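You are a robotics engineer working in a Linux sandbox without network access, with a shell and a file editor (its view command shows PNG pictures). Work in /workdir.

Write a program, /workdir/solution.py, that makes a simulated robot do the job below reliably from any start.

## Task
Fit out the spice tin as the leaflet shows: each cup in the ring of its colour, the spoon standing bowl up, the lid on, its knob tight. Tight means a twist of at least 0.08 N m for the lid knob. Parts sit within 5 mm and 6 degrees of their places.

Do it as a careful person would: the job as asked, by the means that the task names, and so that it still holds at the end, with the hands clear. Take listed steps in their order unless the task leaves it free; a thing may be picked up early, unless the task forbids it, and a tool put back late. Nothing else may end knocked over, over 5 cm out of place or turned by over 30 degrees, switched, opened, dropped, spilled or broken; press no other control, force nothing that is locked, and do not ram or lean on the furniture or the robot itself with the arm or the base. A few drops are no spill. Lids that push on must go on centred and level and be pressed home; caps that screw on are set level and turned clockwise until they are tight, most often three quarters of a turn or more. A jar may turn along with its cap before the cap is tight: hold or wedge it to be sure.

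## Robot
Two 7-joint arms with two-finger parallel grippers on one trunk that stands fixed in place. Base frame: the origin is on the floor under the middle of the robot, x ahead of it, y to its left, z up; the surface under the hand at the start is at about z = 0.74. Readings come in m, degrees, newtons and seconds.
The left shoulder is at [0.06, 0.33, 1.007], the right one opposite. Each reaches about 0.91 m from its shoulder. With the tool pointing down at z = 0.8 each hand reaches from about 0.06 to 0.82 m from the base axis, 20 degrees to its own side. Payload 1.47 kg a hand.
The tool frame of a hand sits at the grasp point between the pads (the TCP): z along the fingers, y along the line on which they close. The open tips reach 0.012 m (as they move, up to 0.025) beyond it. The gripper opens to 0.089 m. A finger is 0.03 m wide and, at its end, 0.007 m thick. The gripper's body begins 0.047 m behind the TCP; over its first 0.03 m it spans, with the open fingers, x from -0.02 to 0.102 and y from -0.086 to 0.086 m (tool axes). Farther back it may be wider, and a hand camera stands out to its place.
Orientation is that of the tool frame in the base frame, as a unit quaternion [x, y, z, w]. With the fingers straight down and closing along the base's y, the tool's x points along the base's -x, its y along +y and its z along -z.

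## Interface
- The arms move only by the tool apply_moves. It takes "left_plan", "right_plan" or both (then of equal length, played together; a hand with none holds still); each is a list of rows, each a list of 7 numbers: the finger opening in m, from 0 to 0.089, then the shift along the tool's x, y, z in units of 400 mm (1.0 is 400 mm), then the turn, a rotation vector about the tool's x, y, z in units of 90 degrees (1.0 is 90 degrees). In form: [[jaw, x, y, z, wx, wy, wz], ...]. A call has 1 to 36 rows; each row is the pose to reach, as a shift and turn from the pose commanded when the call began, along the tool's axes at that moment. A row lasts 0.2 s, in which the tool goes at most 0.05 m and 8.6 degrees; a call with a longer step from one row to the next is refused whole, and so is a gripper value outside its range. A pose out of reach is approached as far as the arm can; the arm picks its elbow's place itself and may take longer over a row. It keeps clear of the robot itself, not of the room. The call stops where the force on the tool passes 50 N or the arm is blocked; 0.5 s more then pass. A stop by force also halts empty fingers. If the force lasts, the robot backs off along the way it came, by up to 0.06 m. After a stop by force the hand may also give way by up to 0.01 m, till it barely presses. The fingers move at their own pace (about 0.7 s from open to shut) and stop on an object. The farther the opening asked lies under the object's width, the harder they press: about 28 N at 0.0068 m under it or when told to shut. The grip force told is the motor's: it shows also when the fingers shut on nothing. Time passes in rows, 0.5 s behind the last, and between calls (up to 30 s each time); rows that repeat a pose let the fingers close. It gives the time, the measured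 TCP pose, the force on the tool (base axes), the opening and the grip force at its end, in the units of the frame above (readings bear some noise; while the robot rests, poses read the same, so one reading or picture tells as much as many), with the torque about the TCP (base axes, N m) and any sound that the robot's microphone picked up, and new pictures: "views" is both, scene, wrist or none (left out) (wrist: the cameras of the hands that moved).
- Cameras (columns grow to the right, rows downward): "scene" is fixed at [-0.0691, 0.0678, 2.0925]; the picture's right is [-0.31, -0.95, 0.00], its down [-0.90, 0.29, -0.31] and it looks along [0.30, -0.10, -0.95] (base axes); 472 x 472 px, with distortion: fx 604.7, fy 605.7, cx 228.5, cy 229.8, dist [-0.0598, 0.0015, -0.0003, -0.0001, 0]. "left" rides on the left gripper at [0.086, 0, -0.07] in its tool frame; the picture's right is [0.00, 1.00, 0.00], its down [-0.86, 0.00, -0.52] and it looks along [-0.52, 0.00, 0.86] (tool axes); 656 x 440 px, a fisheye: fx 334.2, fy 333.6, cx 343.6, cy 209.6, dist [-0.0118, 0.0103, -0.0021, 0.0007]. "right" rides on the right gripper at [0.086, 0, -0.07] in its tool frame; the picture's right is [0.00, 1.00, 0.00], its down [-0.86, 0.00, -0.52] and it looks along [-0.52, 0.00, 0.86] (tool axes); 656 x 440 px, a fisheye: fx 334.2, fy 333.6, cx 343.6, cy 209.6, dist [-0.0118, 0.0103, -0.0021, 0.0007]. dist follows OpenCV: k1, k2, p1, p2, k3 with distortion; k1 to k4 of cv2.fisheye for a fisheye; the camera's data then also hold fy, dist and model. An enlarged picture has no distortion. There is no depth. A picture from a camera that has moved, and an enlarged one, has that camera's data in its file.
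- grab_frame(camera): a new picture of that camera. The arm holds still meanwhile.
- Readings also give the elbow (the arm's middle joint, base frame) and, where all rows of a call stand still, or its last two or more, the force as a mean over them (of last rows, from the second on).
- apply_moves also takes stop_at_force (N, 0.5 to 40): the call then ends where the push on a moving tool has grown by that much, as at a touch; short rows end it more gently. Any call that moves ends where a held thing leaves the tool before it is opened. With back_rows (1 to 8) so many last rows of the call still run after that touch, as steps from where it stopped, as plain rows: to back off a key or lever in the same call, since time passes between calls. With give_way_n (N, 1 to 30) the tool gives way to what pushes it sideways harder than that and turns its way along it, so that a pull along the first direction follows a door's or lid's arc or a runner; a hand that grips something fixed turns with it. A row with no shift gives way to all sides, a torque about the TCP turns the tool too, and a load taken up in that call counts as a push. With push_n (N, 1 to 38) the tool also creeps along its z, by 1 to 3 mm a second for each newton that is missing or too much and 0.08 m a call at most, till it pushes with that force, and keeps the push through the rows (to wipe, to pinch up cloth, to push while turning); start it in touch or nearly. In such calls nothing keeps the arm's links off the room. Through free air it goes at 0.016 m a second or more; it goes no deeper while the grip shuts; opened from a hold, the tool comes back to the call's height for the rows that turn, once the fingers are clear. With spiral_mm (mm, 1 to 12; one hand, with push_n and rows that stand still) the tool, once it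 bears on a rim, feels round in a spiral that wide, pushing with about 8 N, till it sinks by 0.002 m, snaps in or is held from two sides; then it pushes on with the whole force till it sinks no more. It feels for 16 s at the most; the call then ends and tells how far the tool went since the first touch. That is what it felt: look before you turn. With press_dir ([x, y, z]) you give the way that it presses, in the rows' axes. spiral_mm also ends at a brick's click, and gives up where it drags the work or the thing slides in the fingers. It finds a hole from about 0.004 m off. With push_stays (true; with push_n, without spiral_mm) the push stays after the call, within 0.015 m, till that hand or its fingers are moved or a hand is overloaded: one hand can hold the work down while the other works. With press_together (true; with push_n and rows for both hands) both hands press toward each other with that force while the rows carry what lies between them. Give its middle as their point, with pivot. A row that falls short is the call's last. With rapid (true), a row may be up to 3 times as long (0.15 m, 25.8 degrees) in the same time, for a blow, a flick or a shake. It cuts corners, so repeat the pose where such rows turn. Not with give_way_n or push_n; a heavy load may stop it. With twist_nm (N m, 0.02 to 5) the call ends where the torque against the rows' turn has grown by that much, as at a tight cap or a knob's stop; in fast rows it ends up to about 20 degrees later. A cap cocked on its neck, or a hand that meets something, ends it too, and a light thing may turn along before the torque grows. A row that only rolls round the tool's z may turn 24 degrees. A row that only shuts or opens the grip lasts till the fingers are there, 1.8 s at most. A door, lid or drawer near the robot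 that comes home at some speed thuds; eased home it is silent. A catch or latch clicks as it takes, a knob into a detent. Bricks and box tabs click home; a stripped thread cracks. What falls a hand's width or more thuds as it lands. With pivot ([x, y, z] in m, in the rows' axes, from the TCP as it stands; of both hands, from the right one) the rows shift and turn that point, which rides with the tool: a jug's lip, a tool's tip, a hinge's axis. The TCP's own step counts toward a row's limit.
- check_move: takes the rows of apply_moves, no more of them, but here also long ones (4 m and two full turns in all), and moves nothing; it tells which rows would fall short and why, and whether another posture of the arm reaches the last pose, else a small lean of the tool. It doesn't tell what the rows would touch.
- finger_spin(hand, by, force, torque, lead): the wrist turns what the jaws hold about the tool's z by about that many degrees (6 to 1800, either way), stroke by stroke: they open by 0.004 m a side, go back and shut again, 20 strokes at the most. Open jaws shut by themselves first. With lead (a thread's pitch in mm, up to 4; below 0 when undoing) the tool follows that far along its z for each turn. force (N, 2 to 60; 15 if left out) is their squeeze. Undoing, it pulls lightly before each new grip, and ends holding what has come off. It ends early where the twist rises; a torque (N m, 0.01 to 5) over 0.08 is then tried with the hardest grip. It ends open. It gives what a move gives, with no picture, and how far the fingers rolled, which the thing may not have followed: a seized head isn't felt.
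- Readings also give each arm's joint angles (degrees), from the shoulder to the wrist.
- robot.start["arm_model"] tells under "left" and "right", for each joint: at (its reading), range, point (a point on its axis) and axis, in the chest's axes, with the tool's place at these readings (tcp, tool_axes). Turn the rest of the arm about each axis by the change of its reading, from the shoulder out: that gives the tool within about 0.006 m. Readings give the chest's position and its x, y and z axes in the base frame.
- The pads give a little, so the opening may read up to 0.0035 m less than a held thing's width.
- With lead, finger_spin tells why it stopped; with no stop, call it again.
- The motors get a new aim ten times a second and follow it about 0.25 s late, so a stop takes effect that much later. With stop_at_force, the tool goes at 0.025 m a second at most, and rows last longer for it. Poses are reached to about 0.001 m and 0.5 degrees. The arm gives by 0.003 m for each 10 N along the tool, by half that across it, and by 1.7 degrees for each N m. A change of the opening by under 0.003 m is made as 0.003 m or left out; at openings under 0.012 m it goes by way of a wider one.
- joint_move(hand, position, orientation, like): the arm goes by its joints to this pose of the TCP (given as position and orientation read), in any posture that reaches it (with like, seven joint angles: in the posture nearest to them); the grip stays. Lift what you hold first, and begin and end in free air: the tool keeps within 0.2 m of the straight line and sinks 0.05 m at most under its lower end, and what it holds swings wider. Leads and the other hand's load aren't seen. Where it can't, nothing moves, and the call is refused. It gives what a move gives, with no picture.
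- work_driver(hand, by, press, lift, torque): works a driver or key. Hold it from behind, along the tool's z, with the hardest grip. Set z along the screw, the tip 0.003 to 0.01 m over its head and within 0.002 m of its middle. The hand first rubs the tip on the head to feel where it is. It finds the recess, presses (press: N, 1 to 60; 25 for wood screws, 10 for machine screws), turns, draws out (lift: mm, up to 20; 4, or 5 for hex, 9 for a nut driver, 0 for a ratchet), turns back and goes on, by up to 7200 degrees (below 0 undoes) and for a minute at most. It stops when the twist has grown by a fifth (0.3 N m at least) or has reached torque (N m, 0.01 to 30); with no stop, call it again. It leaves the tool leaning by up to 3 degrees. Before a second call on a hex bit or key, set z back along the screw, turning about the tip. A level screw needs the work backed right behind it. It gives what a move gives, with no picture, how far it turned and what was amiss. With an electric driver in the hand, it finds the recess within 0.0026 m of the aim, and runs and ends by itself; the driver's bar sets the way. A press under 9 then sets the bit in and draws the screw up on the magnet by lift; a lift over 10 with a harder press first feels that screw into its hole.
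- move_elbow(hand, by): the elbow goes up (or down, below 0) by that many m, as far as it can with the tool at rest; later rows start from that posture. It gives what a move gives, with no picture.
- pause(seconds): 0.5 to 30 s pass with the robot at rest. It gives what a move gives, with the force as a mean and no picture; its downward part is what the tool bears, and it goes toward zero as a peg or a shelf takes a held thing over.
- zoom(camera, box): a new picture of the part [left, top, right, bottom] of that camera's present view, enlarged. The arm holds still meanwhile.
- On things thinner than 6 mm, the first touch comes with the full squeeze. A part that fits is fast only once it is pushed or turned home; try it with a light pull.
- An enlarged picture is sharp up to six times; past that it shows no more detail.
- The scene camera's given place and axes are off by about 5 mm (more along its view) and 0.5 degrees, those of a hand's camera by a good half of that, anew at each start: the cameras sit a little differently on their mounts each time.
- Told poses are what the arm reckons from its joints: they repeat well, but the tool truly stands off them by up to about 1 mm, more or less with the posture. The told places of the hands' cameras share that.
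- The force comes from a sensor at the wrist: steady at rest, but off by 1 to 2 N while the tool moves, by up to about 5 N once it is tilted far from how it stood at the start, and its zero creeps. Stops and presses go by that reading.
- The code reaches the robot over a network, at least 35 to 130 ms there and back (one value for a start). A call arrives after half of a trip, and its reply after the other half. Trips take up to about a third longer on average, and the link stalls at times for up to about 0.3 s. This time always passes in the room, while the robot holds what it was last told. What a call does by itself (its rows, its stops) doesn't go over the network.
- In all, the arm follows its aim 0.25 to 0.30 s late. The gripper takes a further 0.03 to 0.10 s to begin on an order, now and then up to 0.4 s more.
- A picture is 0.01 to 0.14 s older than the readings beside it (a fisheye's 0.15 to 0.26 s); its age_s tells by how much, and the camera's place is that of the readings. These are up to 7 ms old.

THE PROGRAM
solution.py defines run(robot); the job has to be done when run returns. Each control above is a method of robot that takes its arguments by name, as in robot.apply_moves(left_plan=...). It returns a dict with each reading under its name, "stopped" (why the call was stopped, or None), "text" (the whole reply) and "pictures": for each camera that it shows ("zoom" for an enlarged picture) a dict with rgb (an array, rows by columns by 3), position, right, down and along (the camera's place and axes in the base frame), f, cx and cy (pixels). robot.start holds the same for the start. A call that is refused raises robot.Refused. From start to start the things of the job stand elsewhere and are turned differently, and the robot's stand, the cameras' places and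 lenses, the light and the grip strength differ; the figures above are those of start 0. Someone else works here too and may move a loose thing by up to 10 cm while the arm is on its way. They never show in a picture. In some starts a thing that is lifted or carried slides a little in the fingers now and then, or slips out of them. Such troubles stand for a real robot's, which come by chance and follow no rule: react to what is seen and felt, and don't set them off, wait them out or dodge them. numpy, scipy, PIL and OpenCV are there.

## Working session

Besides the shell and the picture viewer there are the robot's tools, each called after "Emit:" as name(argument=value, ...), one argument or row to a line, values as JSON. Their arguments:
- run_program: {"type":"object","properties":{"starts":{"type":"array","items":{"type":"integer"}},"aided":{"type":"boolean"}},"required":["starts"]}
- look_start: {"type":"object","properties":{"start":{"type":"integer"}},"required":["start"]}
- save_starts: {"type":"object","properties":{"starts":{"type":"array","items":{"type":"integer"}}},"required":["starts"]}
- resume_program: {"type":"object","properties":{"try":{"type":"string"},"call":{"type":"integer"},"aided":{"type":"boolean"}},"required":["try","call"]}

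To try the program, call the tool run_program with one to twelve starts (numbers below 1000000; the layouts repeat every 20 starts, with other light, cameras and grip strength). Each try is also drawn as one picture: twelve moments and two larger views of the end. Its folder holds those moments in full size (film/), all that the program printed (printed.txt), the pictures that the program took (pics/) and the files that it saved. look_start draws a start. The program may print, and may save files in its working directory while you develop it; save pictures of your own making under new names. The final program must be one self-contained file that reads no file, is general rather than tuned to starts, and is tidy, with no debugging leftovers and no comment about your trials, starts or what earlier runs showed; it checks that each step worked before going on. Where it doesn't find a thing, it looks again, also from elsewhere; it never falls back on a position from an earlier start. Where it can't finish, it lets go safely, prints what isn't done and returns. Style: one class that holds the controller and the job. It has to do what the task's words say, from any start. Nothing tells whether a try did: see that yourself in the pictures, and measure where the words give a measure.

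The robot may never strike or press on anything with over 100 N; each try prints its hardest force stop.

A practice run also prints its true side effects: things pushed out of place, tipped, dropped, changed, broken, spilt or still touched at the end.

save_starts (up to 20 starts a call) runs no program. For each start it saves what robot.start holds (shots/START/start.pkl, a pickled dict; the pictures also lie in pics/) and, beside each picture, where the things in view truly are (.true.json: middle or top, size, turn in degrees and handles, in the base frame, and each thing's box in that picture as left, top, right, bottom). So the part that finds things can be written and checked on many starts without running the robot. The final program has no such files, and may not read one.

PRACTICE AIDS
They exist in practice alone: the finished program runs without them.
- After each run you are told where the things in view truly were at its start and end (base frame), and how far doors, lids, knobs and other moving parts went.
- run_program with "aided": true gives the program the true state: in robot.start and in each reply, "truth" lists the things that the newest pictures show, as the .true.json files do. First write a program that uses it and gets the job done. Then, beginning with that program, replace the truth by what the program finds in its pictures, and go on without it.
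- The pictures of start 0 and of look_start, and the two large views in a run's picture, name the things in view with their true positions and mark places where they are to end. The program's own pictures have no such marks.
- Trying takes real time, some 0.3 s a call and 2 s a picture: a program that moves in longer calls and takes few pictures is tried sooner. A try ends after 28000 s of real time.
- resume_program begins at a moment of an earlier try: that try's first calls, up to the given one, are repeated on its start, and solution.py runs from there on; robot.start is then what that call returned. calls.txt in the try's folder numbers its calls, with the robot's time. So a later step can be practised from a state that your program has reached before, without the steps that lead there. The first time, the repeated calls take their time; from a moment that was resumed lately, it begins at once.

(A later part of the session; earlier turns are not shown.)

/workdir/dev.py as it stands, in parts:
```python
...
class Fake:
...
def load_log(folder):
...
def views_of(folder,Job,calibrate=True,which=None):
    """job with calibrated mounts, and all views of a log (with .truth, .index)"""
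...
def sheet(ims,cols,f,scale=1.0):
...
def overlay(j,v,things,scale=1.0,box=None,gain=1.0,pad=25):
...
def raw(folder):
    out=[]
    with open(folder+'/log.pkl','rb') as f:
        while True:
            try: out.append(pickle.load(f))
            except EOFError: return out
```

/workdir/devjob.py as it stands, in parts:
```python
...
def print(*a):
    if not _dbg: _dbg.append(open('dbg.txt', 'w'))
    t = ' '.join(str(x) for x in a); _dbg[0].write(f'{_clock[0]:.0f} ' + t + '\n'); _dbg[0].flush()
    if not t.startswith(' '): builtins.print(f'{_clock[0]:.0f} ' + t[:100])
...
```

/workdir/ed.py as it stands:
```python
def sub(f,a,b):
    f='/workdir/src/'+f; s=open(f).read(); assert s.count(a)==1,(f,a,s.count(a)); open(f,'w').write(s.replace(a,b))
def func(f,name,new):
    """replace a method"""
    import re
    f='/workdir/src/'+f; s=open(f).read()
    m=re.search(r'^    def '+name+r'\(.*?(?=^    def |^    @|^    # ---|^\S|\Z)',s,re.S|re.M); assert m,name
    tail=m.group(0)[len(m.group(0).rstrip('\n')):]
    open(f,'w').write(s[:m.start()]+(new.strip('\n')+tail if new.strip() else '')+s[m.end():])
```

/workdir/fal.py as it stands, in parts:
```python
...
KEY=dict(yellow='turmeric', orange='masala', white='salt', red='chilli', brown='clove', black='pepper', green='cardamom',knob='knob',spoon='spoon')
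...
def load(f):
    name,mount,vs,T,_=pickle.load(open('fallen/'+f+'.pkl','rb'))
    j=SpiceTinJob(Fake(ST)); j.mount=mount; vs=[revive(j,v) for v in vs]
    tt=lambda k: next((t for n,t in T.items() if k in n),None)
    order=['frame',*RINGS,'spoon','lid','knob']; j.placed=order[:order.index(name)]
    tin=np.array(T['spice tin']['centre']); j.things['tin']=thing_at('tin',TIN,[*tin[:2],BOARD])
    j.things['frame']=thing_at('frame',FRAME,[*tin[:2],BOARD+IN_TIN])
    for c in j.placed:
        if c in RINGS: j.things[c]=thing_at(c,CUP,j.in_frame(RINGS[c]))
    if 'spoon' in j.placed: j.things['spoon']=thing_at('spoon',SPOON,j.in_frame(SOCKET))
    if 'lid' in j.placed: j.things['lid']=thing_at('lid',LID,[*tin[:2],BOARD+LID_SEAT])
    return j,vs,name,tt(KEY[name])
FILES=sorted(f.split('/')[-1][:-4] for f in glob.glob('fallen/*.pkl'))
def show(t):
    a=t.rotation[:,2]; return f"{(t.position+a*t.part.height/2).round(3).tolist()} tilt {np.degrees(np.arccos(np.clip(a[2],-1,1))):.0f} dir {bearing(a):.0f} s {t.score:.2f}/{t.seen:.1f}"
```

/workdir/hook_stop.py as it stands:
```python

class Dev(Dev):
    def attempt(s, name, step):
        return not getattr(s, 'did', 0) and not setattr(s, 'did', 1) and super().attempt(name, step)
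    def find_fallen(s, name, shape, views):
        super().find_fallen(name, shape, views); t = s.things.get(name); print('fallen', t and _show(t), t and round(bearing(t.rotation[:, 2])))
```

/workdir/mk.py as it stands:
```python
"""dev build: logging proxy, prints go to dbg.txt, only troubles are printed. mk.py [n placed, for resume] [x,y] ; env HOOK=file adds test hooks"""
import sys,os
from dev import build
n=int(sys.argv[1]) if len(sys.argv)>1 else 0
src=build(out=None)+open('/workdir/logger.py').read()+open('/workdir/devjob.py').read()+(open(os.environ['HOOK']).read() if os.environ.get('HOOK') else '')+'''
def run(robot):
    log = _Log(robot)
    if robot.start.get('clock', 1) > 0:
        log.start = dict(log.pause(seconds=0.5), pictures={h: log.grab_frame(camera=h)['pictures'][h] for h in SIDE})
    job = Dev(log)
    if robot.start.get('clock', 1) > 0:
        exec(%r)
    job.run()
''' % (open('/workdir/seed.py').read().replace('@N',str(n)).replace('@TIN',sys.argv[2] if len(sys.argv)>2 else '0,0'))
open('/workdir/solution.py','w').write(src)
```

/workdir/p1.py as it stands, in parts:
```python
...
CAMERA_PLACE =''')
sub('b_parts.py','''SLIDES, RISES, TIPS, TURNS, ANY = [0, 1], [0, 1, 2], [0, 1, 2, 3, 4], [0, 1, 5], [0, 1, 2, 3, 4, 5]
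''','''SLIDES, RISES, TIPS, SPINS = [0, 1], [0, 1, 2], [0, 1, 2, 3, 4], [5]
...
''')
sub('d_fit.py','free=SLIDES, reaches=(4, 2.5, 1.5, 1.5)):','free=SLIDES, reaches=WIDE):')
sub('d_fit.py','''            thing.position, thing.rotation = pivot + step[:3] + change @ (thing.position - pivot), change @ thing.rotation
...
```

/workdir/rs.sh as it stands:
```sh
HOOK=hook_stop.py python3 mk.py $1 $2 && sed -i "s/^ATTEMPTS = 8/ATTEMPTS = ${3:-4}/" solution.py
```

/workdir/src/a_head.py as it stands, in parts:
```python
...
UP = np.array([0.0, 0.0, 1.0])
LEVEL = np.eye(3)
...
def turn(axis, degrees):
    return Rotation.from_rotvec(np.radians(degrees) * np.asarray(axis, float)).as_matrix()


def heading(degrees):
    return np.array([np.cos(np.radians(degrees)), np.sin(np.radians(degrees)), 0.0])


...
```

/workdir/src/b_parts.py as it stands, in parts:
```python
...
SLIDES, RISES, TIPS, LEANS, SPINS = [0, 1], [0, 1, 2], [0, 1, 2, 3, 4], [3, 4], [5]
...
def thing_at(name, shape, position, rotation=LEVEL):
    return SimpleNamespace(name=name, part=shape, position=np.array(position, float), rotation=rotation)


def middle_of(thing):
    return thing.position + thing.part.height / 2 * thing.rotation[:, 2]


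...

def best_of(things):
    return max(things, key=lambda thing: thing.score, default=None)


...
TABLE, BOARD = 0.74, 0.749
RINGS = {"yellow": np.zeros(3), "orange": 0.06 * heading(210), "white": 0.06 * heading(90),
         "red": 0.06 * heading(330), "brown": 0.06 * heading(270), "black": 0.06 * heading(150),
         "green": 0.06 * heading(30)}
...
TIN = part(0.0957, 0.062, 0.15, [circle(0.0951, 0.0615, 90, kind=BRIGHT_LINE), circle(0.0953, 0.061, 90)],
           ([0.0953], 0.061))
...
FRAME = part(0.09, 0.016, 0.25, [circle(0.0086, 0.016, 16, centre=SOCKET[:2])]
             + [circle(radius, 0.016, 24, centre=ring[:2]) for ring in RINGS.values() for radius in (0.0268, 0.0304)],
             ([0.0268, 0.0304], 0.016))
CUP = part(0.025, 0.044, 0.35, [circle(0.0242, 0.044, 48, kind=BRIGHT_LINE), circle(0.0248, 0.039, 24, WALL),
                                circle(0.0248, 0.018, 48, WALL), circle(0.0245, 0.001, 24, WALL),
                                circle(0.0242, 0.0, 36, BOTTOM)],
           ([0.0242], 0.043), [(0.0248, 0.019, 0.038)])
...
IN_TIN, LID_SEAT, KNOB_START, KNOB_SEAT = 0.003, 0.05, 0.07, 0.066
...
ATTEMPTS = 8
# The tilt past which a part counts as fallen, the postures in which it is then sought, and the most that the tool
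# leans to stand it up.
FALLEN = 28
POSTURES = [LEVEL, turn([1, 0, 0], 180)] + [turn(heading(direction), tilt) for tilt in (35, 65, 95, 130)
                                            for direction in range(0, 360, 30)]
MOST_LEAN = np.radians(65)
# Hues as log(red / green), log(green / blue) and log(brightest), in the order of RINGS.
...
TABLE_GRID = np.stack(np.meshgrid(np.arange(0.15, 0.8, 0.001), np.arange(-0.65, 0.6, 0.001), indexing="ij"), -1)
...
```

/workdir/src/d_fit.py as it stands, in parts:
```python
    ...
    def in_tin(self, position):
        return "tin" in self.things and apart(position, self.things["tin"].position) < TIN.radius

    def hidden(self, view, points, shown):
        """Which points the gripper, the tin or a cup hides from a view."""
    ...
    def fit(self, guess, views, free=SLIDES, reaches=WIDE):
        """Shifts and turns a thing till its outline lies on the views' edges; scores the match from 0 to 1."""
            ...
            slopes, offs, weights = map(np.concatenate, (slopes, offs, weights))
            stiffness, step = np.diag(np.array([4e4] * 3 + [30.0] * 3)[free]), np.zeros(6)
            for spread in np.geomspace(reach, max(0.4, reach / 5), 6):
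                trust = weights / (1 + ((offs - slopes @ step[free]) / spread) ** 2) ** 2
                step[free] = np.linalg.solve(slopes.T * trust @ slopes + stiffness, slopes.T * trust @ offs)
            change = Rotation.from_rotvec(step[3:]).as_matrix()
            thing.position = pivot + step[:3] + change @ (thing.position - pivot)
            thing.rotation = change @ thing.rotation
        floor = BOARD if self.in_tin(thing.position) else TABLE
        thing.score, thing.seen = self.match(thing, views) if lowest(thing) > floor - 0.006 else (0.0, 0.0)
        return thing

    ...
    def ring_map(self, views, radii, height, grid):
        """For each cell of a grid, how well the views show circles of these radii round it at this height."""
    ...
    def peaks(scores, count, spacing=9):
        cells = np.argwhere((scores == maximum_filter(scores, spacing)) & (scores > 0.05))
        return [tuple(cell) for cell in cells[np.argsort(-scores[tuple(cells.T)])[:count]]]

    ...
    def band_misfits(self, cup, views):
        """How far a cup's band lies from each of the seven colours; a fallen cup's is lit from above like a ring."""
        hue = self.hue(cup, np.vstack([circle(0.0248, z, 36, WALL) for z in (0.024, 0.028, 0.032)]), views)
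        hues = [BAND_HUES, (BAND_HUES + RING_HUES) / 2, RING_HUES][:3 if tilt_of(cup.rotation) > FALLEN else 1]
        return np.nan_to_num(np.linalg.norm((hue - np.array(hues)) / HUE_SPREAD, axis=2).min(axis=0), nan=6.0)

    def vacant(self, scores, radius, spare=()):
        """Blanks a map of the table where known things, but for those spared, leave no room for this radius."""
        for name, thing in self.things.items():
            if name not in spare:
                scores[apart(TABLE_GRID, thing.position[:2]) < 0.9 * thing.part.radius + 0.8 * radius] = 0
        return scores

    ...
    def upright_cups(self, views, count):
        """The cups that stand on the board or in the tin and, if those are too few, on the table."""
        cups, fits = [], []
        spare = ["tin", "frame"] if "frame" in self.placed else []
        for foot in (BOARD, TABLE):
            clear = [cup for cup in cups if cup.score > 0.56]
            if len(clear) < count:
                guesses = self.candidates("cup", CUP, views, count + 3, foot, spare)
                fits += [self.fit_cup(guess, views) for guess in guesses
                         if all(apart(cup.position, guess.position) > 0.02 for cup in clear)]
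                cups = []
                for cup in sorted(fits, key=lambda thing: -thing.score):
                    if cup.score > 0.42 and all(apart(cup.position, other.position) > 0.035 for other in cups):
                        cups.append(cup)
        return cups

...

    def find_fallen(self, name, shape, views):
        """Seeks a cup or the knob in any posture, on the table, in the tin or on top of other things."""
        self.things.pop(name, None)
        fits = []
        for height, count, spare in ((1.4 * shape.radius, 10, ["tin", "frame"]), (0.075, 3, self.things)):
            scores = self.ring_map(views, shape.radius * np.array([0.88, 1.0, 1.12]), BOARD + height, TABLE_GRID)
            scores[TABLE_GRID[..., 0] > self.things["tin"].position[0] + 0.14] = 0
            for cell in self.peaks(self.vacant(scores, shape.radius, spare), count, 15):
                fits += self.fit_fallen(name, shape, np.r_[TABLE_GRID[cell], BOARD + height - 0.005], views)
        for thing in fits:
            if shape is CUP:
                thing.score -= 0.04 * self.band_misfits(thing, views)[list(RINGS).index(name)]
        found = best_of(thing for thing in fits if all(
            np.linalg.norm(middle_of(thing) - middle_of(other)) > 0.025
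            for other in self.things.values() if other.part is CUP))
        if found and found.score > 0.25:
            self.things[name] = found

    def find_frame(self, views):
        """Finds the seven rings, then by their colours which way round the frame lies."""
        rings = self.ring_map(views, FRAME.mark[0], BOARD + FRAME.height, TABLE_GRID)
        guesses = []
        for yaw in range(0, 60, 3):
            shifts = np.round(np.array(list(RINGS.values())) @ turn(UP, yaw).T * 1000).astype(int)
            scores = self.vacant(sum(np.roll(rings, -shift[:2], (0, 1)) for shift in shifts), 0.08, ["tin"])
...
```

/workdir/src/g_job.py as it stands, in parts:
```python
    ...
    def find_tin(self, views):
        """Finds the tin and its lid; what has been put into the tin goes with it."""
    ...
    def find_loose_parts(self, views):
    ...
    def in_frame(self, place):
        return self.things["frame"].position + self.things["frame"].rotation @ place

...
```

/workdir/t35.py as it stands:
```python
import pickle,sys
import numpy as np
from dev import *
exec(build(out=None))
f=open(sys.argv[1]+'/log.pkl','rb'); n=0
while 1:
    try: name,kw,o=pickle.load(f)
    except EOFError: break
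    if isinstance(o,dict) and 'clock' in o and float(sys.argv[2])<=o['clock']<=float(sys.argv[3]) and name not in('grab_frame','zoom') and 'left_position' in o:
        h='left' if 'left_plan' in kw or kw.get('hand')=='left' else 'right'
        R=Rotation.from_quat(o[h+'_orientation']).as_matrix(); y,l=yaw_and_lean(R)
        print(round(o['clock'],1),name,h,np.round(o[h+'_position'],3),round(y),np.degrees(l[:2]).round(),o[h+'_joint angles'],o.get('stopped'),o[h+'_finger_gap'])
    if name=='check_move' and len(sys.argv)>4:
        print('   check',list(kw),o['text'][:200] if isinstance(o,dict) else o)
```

```bash
cd /workdir && cat dev.py | sed -n 1,200p | cut -c1-200; cat t31.py; cat t28.py; grep -n "way\|fallen" runs/032_start301/dbg.txt | cut -c1-200;  python3 t35.py runs/032_start301 603 628
```

```text
import sys,pickle,json,glob,time,numpy as np,cv2
np.set_printoptions(precision=2,suppress=True,linewidth=220)
def build(parts=None,out='/workdir/solution.py'):
    src=''.join(open(f).read() for f in sorted(glob.glob('/workdir/src/*.py')))
    if out: open(out,'w').write(src)
    return src
def save(f,im): cv2.imwrite(f,np.clip(im,0,255).astype('u1')[:,:,::-1])
def truth(s):
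    T={}
    for c in ['scene','left','right']:
        for t in json.load(open(f'/workdir/shots/{s}/pics/000_{c}.true.json'))['things']: T[t['name']]=t
    return T
class Fake:
    class Refused(Exception): pass
    def __init__(s,start): s.start=start
def start(s): return pickle.load(open(f'/workdir/shots/{s}/start.pkl','rb'))

def load_log(folder):
    out=[]
    with open(folder+'/log.pkl','rb') as f:
        while True:
            try: n,k,o=pickle.load(f)
            except EOFError: break
            if isinstance(o,dict) and o.get('pictures'):
                for p in o['pictures'].values(): p['rgb']=cv2.imdecode(p['rgb'],1)
            out.append((n,k,o))
    return out

def views_of(folder,Job,calibrate=True,which=None):
    """job with calibrated mounts, and all views of a log (with .truth, .index)"""
    log=load_log(folder); j=Job(Fake(log[0][2])); views=[]
    for i,(n,k,o) in enumerate(log):
        if not isinstance(o,dict): continue
        if n!='check_move': j.state.update(o)
        for c,p in (o.get('pictures') or {}).items():
            h=k.get('camera',c)
            if h=='scene' or (which and not which(i)): continue
            v=j.make_view(h,p); v.truth={t['name']:t for t in o.get('truth',[])}; v.index=i; views.append(v)
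    if calibrate:
        for h in('left','right'):
            vs=[v for v in views if v.hand==h and v.gap>0.088 and v.fisheye][:6]
            if vs: j.calibrate(vs)
        for v in views: j.place_camera(v)
    return j,views
def sheet(ims,cols,f,scale=1.0):
    ims=[cv2.resize(np.clip(i,0,255).astype('u1'),None,fx=scale,fy=scale,interpolation=cv2.INTER_AREA if scale<1 else cv2.INTER_CUBIC) for i in ims]
    H=max(i.shape[0] for i in ims); W=max(i.shape[1] for i in ims); rows=-(-len(ims)//cols)
    out=np.zeros((rows*H,cols*W,3),'u1')
    for k,i in enumerate(ims):
        if i.ndim==2: i=np.dstack([i]*3)
        out[k//cols*H:k//cols*H+i.shape[0],k%cols*W:k%cols*W+i.shape[1]]=i
    save(f,out)

def view_of_pkl(j,f,hand):
    from scipy.spatial.transform import Rotation
    o=pickle.load(open(f,'rb')); p=list(o['pictures'].values())[0]
    if hand+'_position' in o: j.state.update(o)
    else:
        A=np.c_[p['right'],p['down'],p['along']]; R=A@np.array([[0.0, -0.856, -0.517], [1.0, 0.0, 0.0], [0.0, -0.517, 0.856]]).T
        j.state[hand+'_orientation']=Rotation.from_matrix(R).as_quat(); j.state[hand+'_position']=np.array(p['position'])-R@[.086,0,-.0693]; j.state[hand+'_finger_gap']=.0888
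    return j.make_view(hand,p)
def overlay(j,v,things,scale=1.0,box=None,gain=1.0,pad=25):
    im=cv2.resize(np.clip(v.rgb*gain,0,255).astype('u1'),None,fx=scale,fy=scale,interpolation=cv2.INTER_CUBIC); allp=[]
    for t,col in zip(things,[(0,255,0),(255,0,255),(0,255,255),(255,255,0)]*9):
        P,_,_=j.outline(v,t)
        if len(P)==0: continue
        px=(j.project(v,P)+.5)*scale-.5; allp.append(px)
        for u in px: cv2.circle(im,tuple(int(round(a*16)) for a in u),14,col,-1,cv2.LINE_AA,4)
    if box and allp:
        a=np.vstack(allp); c=(a.min(0)+a.max(0))/2; h=(a.max(0)-a.min(0)).max()/2+pad
        im=cv2.warpAffine(im,np.array([[box/2/h,0,(h-c[0])*box/2/h],[0,box/2/h,(h-c[1])*box/2/h]]),(box,box),flags=cv2.INTER_AREA if h>box/2 else cv2.INTER_CUBIC)
    elif box: im=cv2.resize(im,(box,box))
    return im
def job0(Job,s=0):
    st=start(s); j=Job(Fake(st))
    for h in('left','right'): j.calibrate([j.make_view(h,st['pictures'][h])])
    return j
def revive(j,v):
    v.rgb=v.rgb.astype(np.float32); v.image=np.sqrt(v.rgb+6.0)*16.0; v.edges=j.edge_field(v.image,v.scale); return v
def tr(v,key):
    return next((t for n,t in v.truth.items() if key in n),None)
def raw(folder):
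    out=[]
    with open(folder+'/log.pkl','rb') as f:
        while True:
            try: out.append(pickle.load(f))
            except EOFError: return out
from fal import *
POST=[LEVEL,turn([1,0,0],180)]+[turn(heading(d),t) for t in (35,65,95,130) for d in range(0,360,30)]
def search(j,name,shape,views):
    fits=[]
    for h,count,spare in ((.035,12,['tin','frame']),(.075,3,j.things)):
        scores=j.vacant(j.ring_map(views,shape.radius*np.array([.88,1,1.12]),BOARD+h,TABLE_GRID),shape.radius,spare)
        for cell in j.peaks(scores,count,15):
            mid=np.r_[TABLE_GRID[cell],BOARD+h-.005]
            near=[v for v in views if not j.hidden(v,mid[None]+shape.radius*UP,name)[0]]
            near=sorted(near,key=lambda v:apart(v.position,mid))[:3]
            rough=[j.fit(thing_at(name,shape,mid-shape.height/2*R[:,2],R),near,TIPS+SPINS,(8,5,3)) for R in POST]
            fits+=[j.fit(t,views,TIPS+SPINS) for t in sorted(rough,key=lambda t:-t.score)[:3]]
    return sorted(fits,key=lambda t:-t.score)
from multiprocessing import Pool
def one(f):
    cv2.setNumThreads(1)
    j,vs,name,t=load(f); j.find_tin(vs); j.find_loose_parts(vs); c=np.array(t['centre']); j.things.pop(name,None)
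    t0=time.time(); F=search(j,name,CUP,vs); out=[f"{f} {name} {c.tolist()} {t['tilt']} {time.time()-t0:.0f}s"]; seen=[]
    for x in F:
        m=x.position+x.rotation[:,2]*.022
        if any(np.linalg.norm(m-a)<.005 and b@x.rotation[:,2]>.95 for a,b in seen): continue
        seen.append((m,x.rotation[:,2])); out.append(f"     {'*' if np.linalg.norm(m-c)<.005 else ' '} {show(x)} band {j.band_misfits(x,vs)[list(RINGS).index(name)]:.1f}")
        if len(seen)>3: break
    return '\n'.join(out)
print('\n'.join(Pool(4).map(one,sys.argv[1:] or FILES)))
"""dataset of fallen things: last survey of each run -> fallen/NAME.pkl"""
from dev import *
import os
exec(build(out=None))
os.makedirs('fallen',exist_ok=True)
KEY=dict(yellow='turmeric', orange='masala', white='salt', red='chilli', brown='clove', black='pepper', green='cardamom',knob='knob',spoon='spoon')
for spec in sys.argv[1:]:
    run,name,*which=spec.split(':')
    log=raw('runs/'+run)
    idx=[i for i,(n,k,o) in enumerate(log) if n=='grab_frame' and isinstance(o,dict) and o['pictures'][k['camera']]['position'][2]>1.03]
    groups=[]; 
    for i in idx:
        if groups and len(groups[-1])<10: groups[-1].append(i)
        else: groups.append([i])
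    g=groups[int(which[0]) if which else -1]
    j,vs=views_of('runs/'+run,SpiceTinJob,which=lambda i:i in groups[0] or i in g)
    vs=[v for v in vs if v.index in g]
    T={}
    for v in vs: T.update(v.truth)
    for v in vs: v.rgb=v.rgb.astype('u1'); del v.image,v.edges
    pickle.dump((name,j.mount,vs,T,log[0][2]['pictures']['left']['f']),open(f'fallen/{run[:3]}_{run[-3:]}{"_"+which[0] if which else ""}.pkl','wb'))
    print(run,len(vs),[ (t['centre'],t['tilt']) for n,t in T.items() if KEY[name] in n])
2:322 fallen None None
6:417 fallen None None
10:510 fallen None None
14:603 fallen red [ 0.4767 -0.0988  0.7806] tilt 83.2 s 0.33/2.54 -47
16:603    way right 27.4 -226 True
623.9 apply_moves right [ 0.5  -0.12  0.86] -227 [3. 1.] [92.1, 34.4, -75.4, 120.0, 44.2, 59.1, 39.8] None 0.0589
625.5 apply_moves right [ 0.5  -0.12  0.85] -226 [3. 1.] [91.5, 34.9, -74.0, 120.9, 45.3, 57.3, 38.6] None 0.0589
627.2 apply_moves right [ 0.5  -0.12  0.83] -226 [3. 1.] [89.4, 35.9, -71.1, 121.3, 46.8, 55.8, 37.8] stopped in row 5 (right hand): the force on the tool changed by as much as was asked; the commanded pose now lies on the row's line, as far along as the tool got 0.0592
628.0 apply_moves right [ 0.5  -0.12  0.86] -226 [4. 1.] [92.4, 33.3, -75.1, 120.7, 43.4, 58.1, 39.9] None 0.0589
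```

```bash
cd /workdir && cat > t36.py <<'E'
"""t36.py run name n_survey : replay find_fallen on a resume run's survey, show fits"""
from fal import *
run,name,k=sys.argv[1],sys.argv[2],int(sys.argv[3])
log=raw('runs/'+run)
idx=[i for i,(n,kw,o) in enumerate(log) if n=='grab_frame' and isinstance(o,dict)][2:]
g=idx[13*k:13*k+13]
j,vs=views_of('runs/'+run,SpiceTinJob,which=lambda i:i in idx[:10] or i in g); vs=[v for v in vs if v.index in g]
T={}
for v in vs: T.update(v.truth)
order=['frame',*RINGS,'spoon','lid','knob']; j.placed=order[:order.index(name)]
tin=np.array(T['spice tin']['centre']); j.things['tin']=thing_at('tin',TIN,[*tin[:2],BOARD]); j.things['frame']=thing_at('frame',FRAME,[*tin[:2],BOARD+IN_TIN])
for c in j.placed[1:8]: j.things[c]=thing_at(c,CUP,j.in_frame(RINGS[c]))
j.find_tin(vs[:10]); j.find_loose_parts(vs[:10])
t=next(t for n,t in T.items() if KEY[name] in n); c=np.array(t['centre']); print(c,t['tilt'],name in j.things and show(j.things[name]))
F=[]; ff=j.fit_fallen
def spy(n,s,m,v):
    r=ff(n,s,m,v); F.extend((x,x.score,m) for x in r); return r
j.fit_fallen=spy; j.find_fallen(name,CUP,vs)
print([ (m-c).round(3).tolist() for x,s,m in F[::4]])
F.sort(key=lambda a:-a[0].score)
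for x,s,m in F[:5]: print(show(x),round(s,2),j.band_misfits(x,vs).round(1),np.linalg.norm(middle_of(x)-c).round(3))
best=min(F,key=lambda a:np.linalg.norm(middle_of(a[0])-c)-.01*a[1])[0]; print('nearest',show(best))
sheet([overlay(j,v,[best],2,box=400,pad=90) for v in vs[-3:]],3,'v.png')
E
python3 t36.py 032_start301 red 0
```

```text
Traceback (most recent call last):
  File "/workdir/t36.py", line 7, in <module>
    j,vs=views_of('runs/'+run,SpiceTinJob,which=lambda i:i in idx[:10] or i in g); vs=[v for v in vs if v.index in g]
         ~~~~~~~~^^^^^^^^^^^^^^^^^^^^^^^^^^^^^^^^^^^^^^^^^^^^^^^^^^^^^^^^^^^^^^^^
  File "/workdir/dev.py", line 38, in views_of
    v=j.make_view(h,p); v.truth={t['name']:t for t in o.get('truth',[])}; v.index=i; views.append(v)
  File "<string>", line 238, in make_view
KeyError: 'left'
```

View /workdir/v.png

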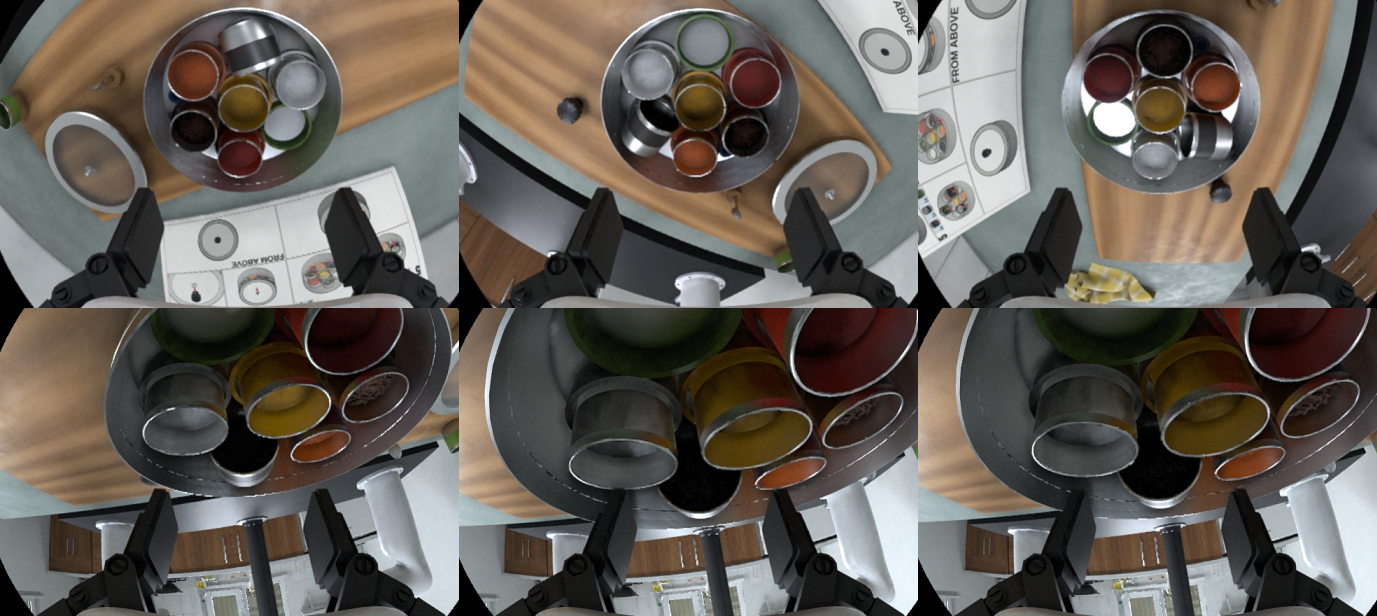

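```bash
cd /workdir && python3 - <<'E'
s=open('dev.py').read()
s=s.replace("log=load_log(folder); j=Job(Fake(log[0][2])); views=[]","log=load_log(folder); views=[]\n    if 'left' not in log[0][2].get('pictures',{}) or 'right' not in log[0][2]['pictures']: log[0][2]['pictures']={**log[2][2]['pictures'],**log[3][2]['pictures']}\n    j=Job(Fake(log[0][2]))")
open('dev.py','w').write(s)
E
python3 t36.py 032_start301 red 0
```

```text
[ 0.5  -0.13  0.79] 95 False
[[0.045, -0.089, -0.006], [0.098, -0.061, -0.006], [0.099, -0.002, -0.006], [0.006, -0.006, -0.006], [0.056, 0.472, -0.006], [0.126, 0.472, -0.006], [-0.278, -0.041, -0.006], [-0.335, 0.538, -0.006], [0.155, 0.508, -0.006], [0.132, 0.421, -0.006], [-0.14, -0.264, 0.034], [0.033, 0.035, 0.034], [-0.117, -0.016, 0.034]]
[0.509, -0.137, 0.774] tilt 99 dir 52 s 0.05/1.8 0.23 [5.5 3.4 2.6 4.6 1.8 3.5 5.8] 0.015
[0.565, 0.354, 0.768] tilt 131 dir -160 s 0.02/1.3 0.29 [3.  4.  2.4 6.7 2.8 3.8 2.9] 0.486
[0.604, -0.188, 0.775] tilt 98 dir -59 s 0.01/3.1 0.2 [6.1 4.  2.7 4.8 1.6 3.  6.1] 0.117
[0.601, -0.189, 0.775] tilt 69 dir 38 s 0.01/2.5 0.15 [6.4 3.5 3.9 3.6 2.2 4.1 7. ] 0.115
[0.606, -0.189, 0.769] tilt 176 dir 54 s -0.00/3.1 0.18 [5.6 3.6 2.4 4.7 1.3 3.  5.7] 0.12
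nearest [0.51, -0.133, 0.783] tilt 75 dir -54 s -0.04/2.2
```

View /workdir/v.png

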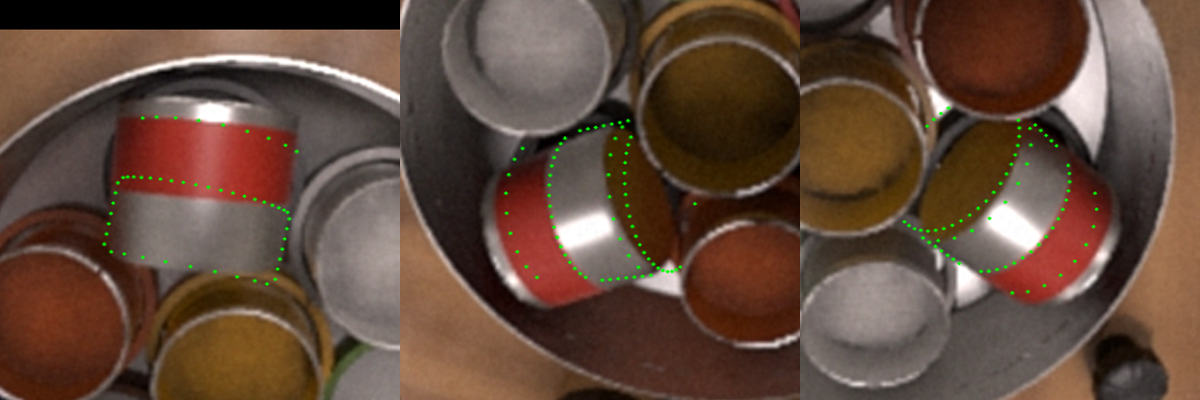

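```bash
cd /workdir && cat > t37.py <<'E'
"""dataset fal2/: surveys with look_round views from resume runs"""
from fal import *
import os; os.makedirs('fal2',exist_ok=True)
for run,name,ks in(('032_start301','red',range(4)),('031_start240','black',[0]),('028_start300','yellow',[0,1]),('027_start240','black',[0])):
    log=raw('runs/'+run)
    idx=[i for i,(n,kw,o) in enumerate(log) if n=='grab_frame' and isinstance(o,dict)][2:]
    for k in ks:
        g=idx[13*k:13*k+13]
        j,vs=views_of('runs/'+run,SpiceTinJob,which=lambda i:i in idx[:10] or i in g); vs=[v for v in vs if v.index in g]
        T={}
        for v in vs: T.update(v.truth)
        for v in vs: v.rgb=v.rgb.astype('u1'); del v.image,v.edges
        pickle.dump((name,j.mount,vs,T,0),open(f'fallen/{run[:3]}_{run[-3:]}_{k}.pkl','wb'))
E
python3 t37.py; ls fallen; nproc
cat > t38.py <<'E'
from fal import *
from multiprocessing import Pool
def one(f):
    cv2.setNumThreads(1)
    j,vs,name,t=load(f); j.find_tin(vs[:10]); j.find_loose_parts(vs[:10]); c=np.array(t['centre']); pre=j.things.get(name)
    t0=time.time(); j.find_fallen(name,CUP,vs); x=j.things.get(name)
    return f"{f} {name} {c.tolist()} {t['tilt']} {time.time()-t0:.0f}s pre {pre and round(pre.score,2)} -> "+(f"{show(x)} err {np.linalg.norm(middle_of(x)-c)*1000:.0f}" if x else 'None')
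print('\n'.join(Pool(4).map(one,sys.argv[1:] or FILES,1)))
E
OMP_NUM_THREADS=1 python3 t38.py
```

```text
024_240_1.pkl
024_240_2.pkl
024_240_3.pkl
025_300.pkl
025_301.pkl
025_302.pkl
025_305.pkl
025_306.pkl
025_307.pkl
025_308_1.pkl
025_308_2.pkl
025_308_3.pkl
027_240_0.pkl
028_300_0.pkl
028_300_1.pkl
031_240_0.pkl
032_301_0.pkl
032_301_1.pkl
032_301_2.pkl
032_301_3.pkl
2
024_240_1 black [0.405, -0.028, 0.785] 82 32s pre None -> [0.407, -0.028, 0.787] tilt 77 dir -4 s 0.32/1.1 err 3
024_240_2 black [0.405, -0.028, 0.785] 82 29s pre 0.4399999976158142 -> [0.406, -0.029, 0.785] tilt 83 dir -5 s 0.33/1.7 err 1
024_240_3 black [0.405, -0.028, 0.785] 82 31s pre None -> [0.407, -0.03, 0.784] tilt 78 dir -3 s 0.38/1.5 err 3
025_300 yellow [0.354, -0.129, 0.774] 89 30s pre None -> [0.354, -0.128, 0.776] tilt 90 dir 121 s 0.48/0.9 err 2
025_301 red [0.504, -0.128, 0.785] 95 29s pre None -> [0.504, -0.128, 0.783] tilt 92 dir 132 s 0.44/1.3 err 2
025_302 brown [0.559, -0.218, 0.783] 63 28s pre None -> [0.559, -0.217, 0.783] tilt 64 dir -8 s 0.29/0.7 err 1
025_305 brown [0.178, -0.177, 0.757] 90 29s pre None -> [0.403, -0.191, 0.802] tilt 162 dir -87 s 0.27/0.9 err 229
025_306 orange [0.406, -0.042, 0.783] 33 30s pre 0.4699999988079071 -> [0.405, -0.042, 0.783] tilt 32 dir -59 s 0.70/2.1 err 1
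025_307 yellow [0.456, -0.211, 0.771] 180 29s pre None -> [0.456, -0.211, 0.77] tilt 177 dir -167 s 0.61/1.3 err 1
025_308_1 red [0.506, -0.011, 0.818] 7 30s pre None -> [0.507, -0.011, 0.817] tilt 8 dir 119 s 0.67/1.2 err 1
025_308_2 red [0.506, -0.011, 0.818] 7 30s pre None -> [0.507, -0.011, 0.817] tilt 8 dir 120 s 0.67/3.1 err 1
025_308_3 red [0.506, -0.011, 0.818] 7 29s pre None -> [0.507, -0.011, 0.817] tilt 9 dir 121 s 0.63/1.7 err 2
027_240_0 black [0.405, -0.028, 0.785] 82 35s pre None -> [0.404, -0.028, 0.784] tilt 81 dir -4 s 0.32/3.1 err 1
028_300_0 yellow [0.354, -0.129, 0.774] 89 35s pre None -> [0.354, -0.129, 0.774] tilt 89 dir 120 s 0.44/2.4 err 0
028_300_1 yellow [0.354, -0.129, 0.774] 89 34s pre None -> [0.354, -0.129, 0.775] tilt 89 dir 120 s 0.51/1.6 err 1
031_240_0 black [0.405, -0.028, 0.785] 82 36s pre None -> [0.406, -0.028, 0.786] tilt 81 dir -4 s 0.34/3.1 err 1
032_301_0 red [0.504, -0.128, 0.785] 95 35s pre None -> None
032_301_1 red [0.504, -0.128, 0.785] 95 34s pre None -> None
032_301_2 red [0.504, -0.128, 0.785] 95 32s pre None -> None
032_301_3 red [0.504, -0.128, 0.785] 95 30s pre None -> [0.492, -0.115, 0.783] tilt 84 dir -46 s 0.33/2.5 err 18
```

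```bash
cd /workdir && python3 - <<'E'
from ed import *
func('d_fit.py','fit_fallen','''
    def fit_fallen(self, name, shape, middles, postures, views):
        """The best fits of a part that lies round one of these points in about one of these postures."""
        shown = [view for view in views if not self.hidden(view, middles[:1] + shape.radius * UP, name)[0]]
        near = sorted(shown, key=lambda view: np.linalg.norm(view.position - middles[0]))[:3]
        rough = [self.fit(thing_at(name, shape, middle - shape.height / 2 * posture[:, 2], posture), near,
                          TIPS + SPINS, (8, 5, 3)) for middle in middles for posture in postures]
        return [self.fit(thing, views, TIPS + SPINS) for thing in ranked(rough)[:4]]
''')
func('d_fit.py','find_fallen','''
    def find_fallen(self, name, shape, views):
        """Seeks a cup or the knob in any posture, on the table, in the tin or on top of other things."""
        self.things.pop(name, None)
        fits = []
        for height, count, spare in ((1.4 * shape.radius, 10, ["tin", "frame"]), (0.075, 3, self.things)):
            scores = self.ring_map(views, shape.radius * np.array([0.88, 1.0, 1.12]), BOARD + height, TABLE_GRID)
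            scores[TABLE_GRID[..., 0] > self.things["tin"].position[0] + 0.14] = 0
            for cell in self.peaks(self.vacant(scores, shape.radius, spare), count, 15):
                middle = np.r_[TABLE_GRID[cell], BOARD + height - 0.005 * (not self.in_tin(TABLE_GRID[cell]))]
                fits += self.fit_fallen(name, shape, middle[None], POSTURES, views)
        for thing in ranked(fits)[:4]:
            steps = np.mgrid[-1:2, -1:2, -2:3].reshape(3, -1).T * 0.008
            fits += self.fit_fallen(name, shape, middle_of(thing) + steps[np.argsort(abs(steps).sum(1))][:27]
                                    @ thing.rotation.T, [thing.rotation, thing.rotation @ POSTURES[1]], views)
        for thing in fits:
            if shape is CUP:
                thing.score -= 0.04 * self.band_misfits(thing, views)[list(RINGS).index(name)]
        found = best_of(thing for thing in fits if all(
            np.linalg.norm(middle_of(thing) - middle_of(other)) > 0.025
            for other in self.things.values() if other.part is CUP))
        if found and found.score > 0.28:
            self.things[name] = found
''')
sub('b_parts.py','''def best_of(things):''','''def ranked(things):
    return sorted(things, key=lambda thing: -thing.score)


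def best_of(things):''')
sub('d_fit.py','for cup in sorted(fits, key=lambda thing: -thing.score):','for cup in ranked(fits):')
E
OMP_NUM_THREADS=1 python3 t38.py 032_301_0 032_301_1 032_301_2 032_301_3 025_302 025_305 024_240_1 024_240_2
```

```text
032_301_0 red [0.504, -0.128, 0.785] 95 51s pre None -> [0.504, -0.128, 0.785] tilt 93 dir 132 s 0.35/2.5 err 1
032_301_1 red [0.504, -0.128, 0.785] 95 53s pre None -> [0.504, -0.128, 0.785] tilt 93 dir 132 s 0.38/2.3 err 1
032_301_2 red [0.504, -0.128, 0.785] 95 51s pre None -> [0.503, -0.128, 0.785] tilt 94 dir 131 s 0.37/2.3 err 1
032_301_3 red [0.504, -0.128, 0.785] 95 54s pre None -> [0.504, -0.128, 0.785] tilt 94 dir 133 s 0.38/2.5 err 1
025_302 brown [0.559, -0.218, 0.783] 63 44s pre None -> [0.559, -0.218, 0.783] tilt 64 dir -8 s 0.30/0.7 err 0
025_305 brown [0.178, -0.177, 0.757] 90 48s pre None -> None
024_240_1 black [0.405, -0.028, 0.785] 82 49s pre None -> [0.401, -0.028, 0.77] tilt 98 dir 176 s 0.35/1.1 err 15
024_240_2 black [0.405, -0.028, 0.785] 82 44s pre 0.4399999976158142 -> [0.406, -0.029, 0.785] tilt 83 dir -5 s 0.33/1.7 err 1
```

```bash
cd /workdir && python3 - <<'E'
from ed import *
sub('d_fit.py','''            steps = np.mgrid[-1:2, -1:2, -2:3].reshape(3, -1).T * 0.008
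            fits += self.fit_fallen(name, shape, middle_of(thing) + steps[np.argsort(abs(steps).sum(1))][:27]
                                    @ thing.rotation.T, [thing.rotation, thing.rotation @ POSTURES[1]], views)
''','''            either_way = [thing.rotation, thing.rotation @ UPSIDE_DOWN]
            fits += self.fit_fallen(name, shape, middle_of(thing) + AROUND @ thing.rotation.T, either_way, views)
''')
sub('d_fit.py','''        shown = [view for view in views if not self.hidden(view, middles[:1] + shape.radius * UP, name)[0]]
        near = sorted(shown, key=lambda view: np.linalg.norm(view.position - middles[0]))[:3]
''','''        top = middles.mean(axis=0) + shape.radius * UP
        shown = [view for view in views if not self.hidden(view, top[None], name)[0]]
        near = sorted(shown, key=lambda view: np.linalg.norm(view.position - top))[:3]
''')
sub('d_fit.py','floor = BOARD if self.in_tin','floor = BOARD + IN_TIN if self.in_tin')
sub('b_parts.py','''# The tilt past which a part counts as fallen, the postures in which it is then sought, and the most that the tool
# leans to stand it up.
FALLEN = 28
POSTURES = [LEVEL, turn([1, 0, 0], 180)] + [turn(heading(direction), tilt) for tilt in (35, 65, 95, 130)
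                                            for direction in range(0, 360, 30)]
''','''# The tilt past which a part counts as fallen, the postures in which it is then sought, the shifts along its axes
# by which a rough find is varied, and the most that the tool leans to stand it up.
FALLEN = 28
UPSIDE_DOWN = turn([1, 0, 0], 180)
POSTURES = [LEVEL, UPSIDE_DOWN] + [turn(heading(direction), tilt) for tilt in (35, 65, 95, 130)
                                   for direction in range(0, 360, 30)]
AROUND = np.mgrid[-1:2, -1:2, -1:2].reshape(3, -1).T * [0.006, 0.006, 0.012]
''')
E
OMP_NUM_THREADS=1 python3 t38.py 032_301_0 032_301_1 032_301_2 032_301_3 031_240_0 027_240_0 024_240_1 025_302
```

```text
032_301_0 red [0.504, -0.128, 0.785] 95 57s pre None -> [0.504, -0.128, 0.785] tilt 93 dir 132 s 0.36/2.5 err 1
032_301_1 red [0.504, -0.128, 0.785] 95 57s pre None -> None
032_301_2 red [0.504, -0.128, 0.785] 95 54s pre None -> [0.504, -0.127, 0.784] tilt 93 dir 132 s 0.37/2.4 err 1
032_301_3 red [0.504, -0.128, 0.785] 95 57s pre None -> [0.504, -0.128, 0.785] tilt 94 dir 132 s 0.35/2.5 err 0
031_240_0 black [0.405, -0.028, 0.785] 82 55s pre None -> [0.406, -0.028, 0.786] tilt 81 dir -4 s 0.34/3.1 err 1
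027_240_0 black [0.405, -0.028, 0.785] 82 53s pre None -> [0.405, -0.028, 0.784] tilt 81 dir -4 s 0.33/3.1 err 1
024_240_1 black [0.405, -0.028, 0.785] 82 51s pre None -> [0.399, -0.026, 0.785] tilt 97 dir 176 s 0.33/1.1 err 7
025_302 brown [0.559, -0.218, 0.783] 63 48s pre None -> [0.559, -0.218, 0.783] tilt 64 dir -8 s 0.30/0.7 err 0
```

```bash
cd /workdir; sh rs.sh 4 0.556,-0.16 3
```

```text
(no output)
```

Emit:
resume_program(
  try="025_start301",
  call=139,
  aided=true,
)

```text
start 301: the program ran to its end; ended at 573 s after 113 calls; force stops 0; side effects: none; picture: runs/033_start301/film.png
truly, at the start (base frame, m): cup frame middle [0.556, 0.08, 0.757], turned -90.0 degrees; turmeric cup middle [0.341, -0.323, 0.769], turned 20.0 degrees; chilli cup middle [0.357, -0.069, 0.771], turned -161.0 degrees; cardamom cup middle [0.364, -0.414, 0.771], turned -7.0 degrees; salt cup middle [0.357, 0.168, 0.771], turned -87.0 degrees; peppercorn cup middle [0.394, -0.16, 0.771], turned -90.0 degrees; masala cup middle [0.387, 0.01, 0.771], turned -166.0 degrees; clove cup middle [0.394, -0.248, 0.771], turned -90.0 degrees; spice spoon middle [0.461, -0.285, 0.777], turned -90.0 degrees; spice tin lid middle [0.556, -0.405, 0.763], turned -90.0 degrees; lid knob middle [0.461, -0.032, 0.763], turned -90.0 degrees; spice board middle [0.506, -0.16, 0.751], turned -90.0 degrees; spice tin middle [0.556, -0.16, 0.78], turned -90.0 degrees
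truly, at the end (base frame, m): cup frame middle [0.556, -0.158, 0.76], turned -90.0 degrees; turmeric cup middle [0.556, -0.159, 0.774], turned 15.0 degrees; chilli cup middle [0.504, -0.128, 0.785], turned -134.0 degrees; cardamom cup middle [0.364, -0.414, 0.771], turned -7.0 degrees; salt cup middle [0.557, -0.099, 0.774], turned -83.0 degrees; peppercorn cup middle [0.394, -0.16, 0.771], turned -90.0 degrees; masala cup middle [0.504, -0.188, 0.774], turned -165.0 degrees; clove cup middle [0.394, -0.248, 0.771], turned -90.0 degrees; spice spoon middle [0.461, -0.285, 0.777], turned -90.0 degrees; spice tin lid middle [0.556, -0.405, 0.763], turned -90.0 degrees; lid knob middle [0.461, -0.032, 0.763], turned -90.0 degrees
321 fallen red [ 0.5186 -0.1439  0.7863] tilt 93.6 s 0.40/2.44 133
358 Step 'red': the fingers met something.
427 fallen red [ 0.5184 -0.1437  0.786 ] tilt 93.6 s 0.39/2.31 133
464 Step 'red': the fingers met something.
532 fallen red [ 0.5182 -0.1433  0.7852] tilt 92.3 s 0.38/2.46 132
569 Step 'red': the fingers met something.
573 Not done: red, brown, black, green, spoon, lid, knob
```

```bash
cd /workdir && sh rs.sh 5 0.556,-0.16 3
```

```text
(no output)
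```

Emit:
resume_program(
  try="025_start302",
  call=127,
  aided=true,
)

```text
start 302: the program ran to its end; ended at 470 s after 110 calls; force stops 0; side effects: none; picture: runs/034_start302/film.png
truly, at the start (base frame, m): cup frame middle [0.556, 0.08, 0.757], turned -90.0 degrees; turmeric cup middle [0.377, -0.354, 0.771], turned -4.0 degrees; chilli cup middle [0.394, -0.072, 0.771], turned -90.0 degrees; cardamom cup middle [0.36, -0.471, 0.771], turned 165.0 degrees; salt cup middle [0.424, 0.057, 0.771], turned 48.0 degrees; peppercorn cup middle [0.37, -0.162, 0.771], turned -113.0 degrees; masala cup middle [0.34, 0.014, 0.768], turned -89.0 degrees; clove cup middle [0.394, -0.248, 0.771], turned -90.0 degrees; spice spoon middle [0.461, -0.285, 0.777], turned -90.0 degrees; spice tin lid middle [0.556, -0.405, 0.763], turned -90.0 degrees; lid knob middle [0.461, -0.032, 0.763], turned -90.0 degrees; spice board middle [0.506, -0.16, 0.751], turned -90.0 degrees; spice tin middle [0.556, -0.16, 0.78], turned -90.0 degrees; yellow napkin middle [0.676, 0.365, 0.756], its own corners [[0.716, 0.4, 0.741], [0.76, 0.297, 0.75], [0.682, 0.236, 0.741], [0.543, 0.473, 0.741]], 34% lying open
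truly, at the end (base frame, m): cup frame middle [0.558, -0.158, 0.76], turned -90.0 degrees; turmeric cup middle [0.557, -0.158, 0.774], turned -4.0 degrees; chilli cup middle [0.61, -0.189, 0.774], turned -106.0 degrees; cardamom cup middle [0.36, -0.471, 0.771], turned 165.0 degrees; salt cup middle [0.557, -0.098, 0.774], turned 47.0 degrees; peppercorn cup middle [0.37, -0.162, 0.771], turned -113.0 degrees; masala cup middle [0.505, -0.188, 0.774], turned -89.0 degrees; clove cup middle [0.559, -0.218, 0.783], turned -107.0 degrees; spice spoon middle [0.461, -0.285, 0.777], turned -90.0 degrees; spice tin lid middle [0.556, -0.405, 0.763], turned -90.0 degrees; lid knob middle [0.461, -0.032, 0.763], turned -90.0 degrees
263 fallen brown [ 0.5393 -0.2142  0.7744] tilt 63.3 s 0.35/2.56 -8
288 Step 'brown': the fingers met something.
349 fallen brown [ 0.5396 -0.2139  0.771 ] tilt 62.7 s 0.37/1.94 -9
373 Step 'brown': the fingers met something.
439 fallen brown [ 0.5397 -0.2145  0.7718] tilt 62.6 s 0.40/2.78 -8
464 Step 'brown': the fingers met something.
470 Not done: brown, black, green, spoon, lid, knob
```

```bash
cd /workdir && sh rs.sh 2 0.456,-0.01 3
```

```text
(no output)
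```

Emit:
resume_program(
  try="025_start306",
  call=144,
  aided=true,
)

```text
start 306: the program ran to its end; ended at 482 s after 103 calls; force stops 0; side effects: none; picture: runs/035_start306/film.png
truly, at the start (base frame, m): cup frame middle [0.456, 0.23, 0.757], turned -90.0 degrees; turmeric cup middle [0.294, -0.186, 0.771], turned -90.0 degrees; chilli cup middle [0.294, 0.078, 0.771], turned -90.0 degrees; cardamom cup middle [0.314, -0.298, 0.771], turned 88.0 degrees; salt cup middle [0.306, 0.241, 0.771], turned 77.0 degrees; peppercorn cup middle [0.282, -0.019, 0.771], turned -123.0 degrees; masala cup middle [0.294, 0.166, 0.771], turned -90.0 degrees; clove cup middle [0.294, -0.098, 0.771], turned -90.0 degrees; spice spoon middle [0.361, -0.135, 0.777], turned -90.0 degrees; spice tin lid middle [0.456, -0.255, 0.763], turned -90.0 degrees; lid knob middle [0.286, 0.311, 0.763], turned -18.0 degrees; yellow napkin middle [0.576, 0.515, 0.756], its own corners [[0.616, 0.55, 0.741], [0.66, 0.447, 0.75], [0.582, 0.386, 0.741], [0.443, 0.623, 0.741]], 34% lying open; spice tin middle [0.456, -0.01, 0.78], turned -90.0 degrees; spice board middle [0.406, -0.01, 0.751], turned -90.0 degrees; spice tin leaflet middle [0.719, -0.056, 0.873], turned -89.0 degrees
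truly, at the end (base frame, m): cup frame middle [0.458, -0.009, 0.76], turned -89.0 degrees; turmeric cup middle [0.458, -0.009, 0.774], turned -168.0 degrees; chilli cup middle [0.294, 0.078, 0.771], turned -90.0 degrees; cardamom cup middle [0.314, -0.298, 0.771], turned 88.0 degrees; salt cup middle [0.306, 0.241, 0.771], turned 77.0 degrees; peppercorn cup middle [0.282, -0.019, 0.771], turned -123.0 degrees; masala cup middle [0.407, -0.041, 0.783], turned -111.0 degrees; clove cup middle [0.294, -0.098, 0.771], turned -90.0 degrees; spice spoon middle [0.361, -0.135, 0.777], turned -90.0 degrees; spice tin lid middle [0.456, -0.255, 0.763], turned -90.0 degrees; lid knob middle [0.286, 0.311, 0.763], turned -18.0 degrees; yellow napkin middle [0.576, 0.515, 0.756], its own corners [[0.616, 0.55, 0.741], [0.66, 0.447, 0.75], [0.582, 0.386, 0.741], [0.443, 0.623, 0.741]], 34% lying open
322 Step 'orange': the fingers didn't shut on it.
378 Step 'orange': the fingers didn't shut on it.
443 fallen orange [ 0.4009 -0.0319  0.7637] tilt 31.4 s 0.77/3.81 -60
474 Step 'orange': the fingers didn't shut on it.
482 Not done: orange, white, red, brown, black, green, spoon, lid, knob
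```

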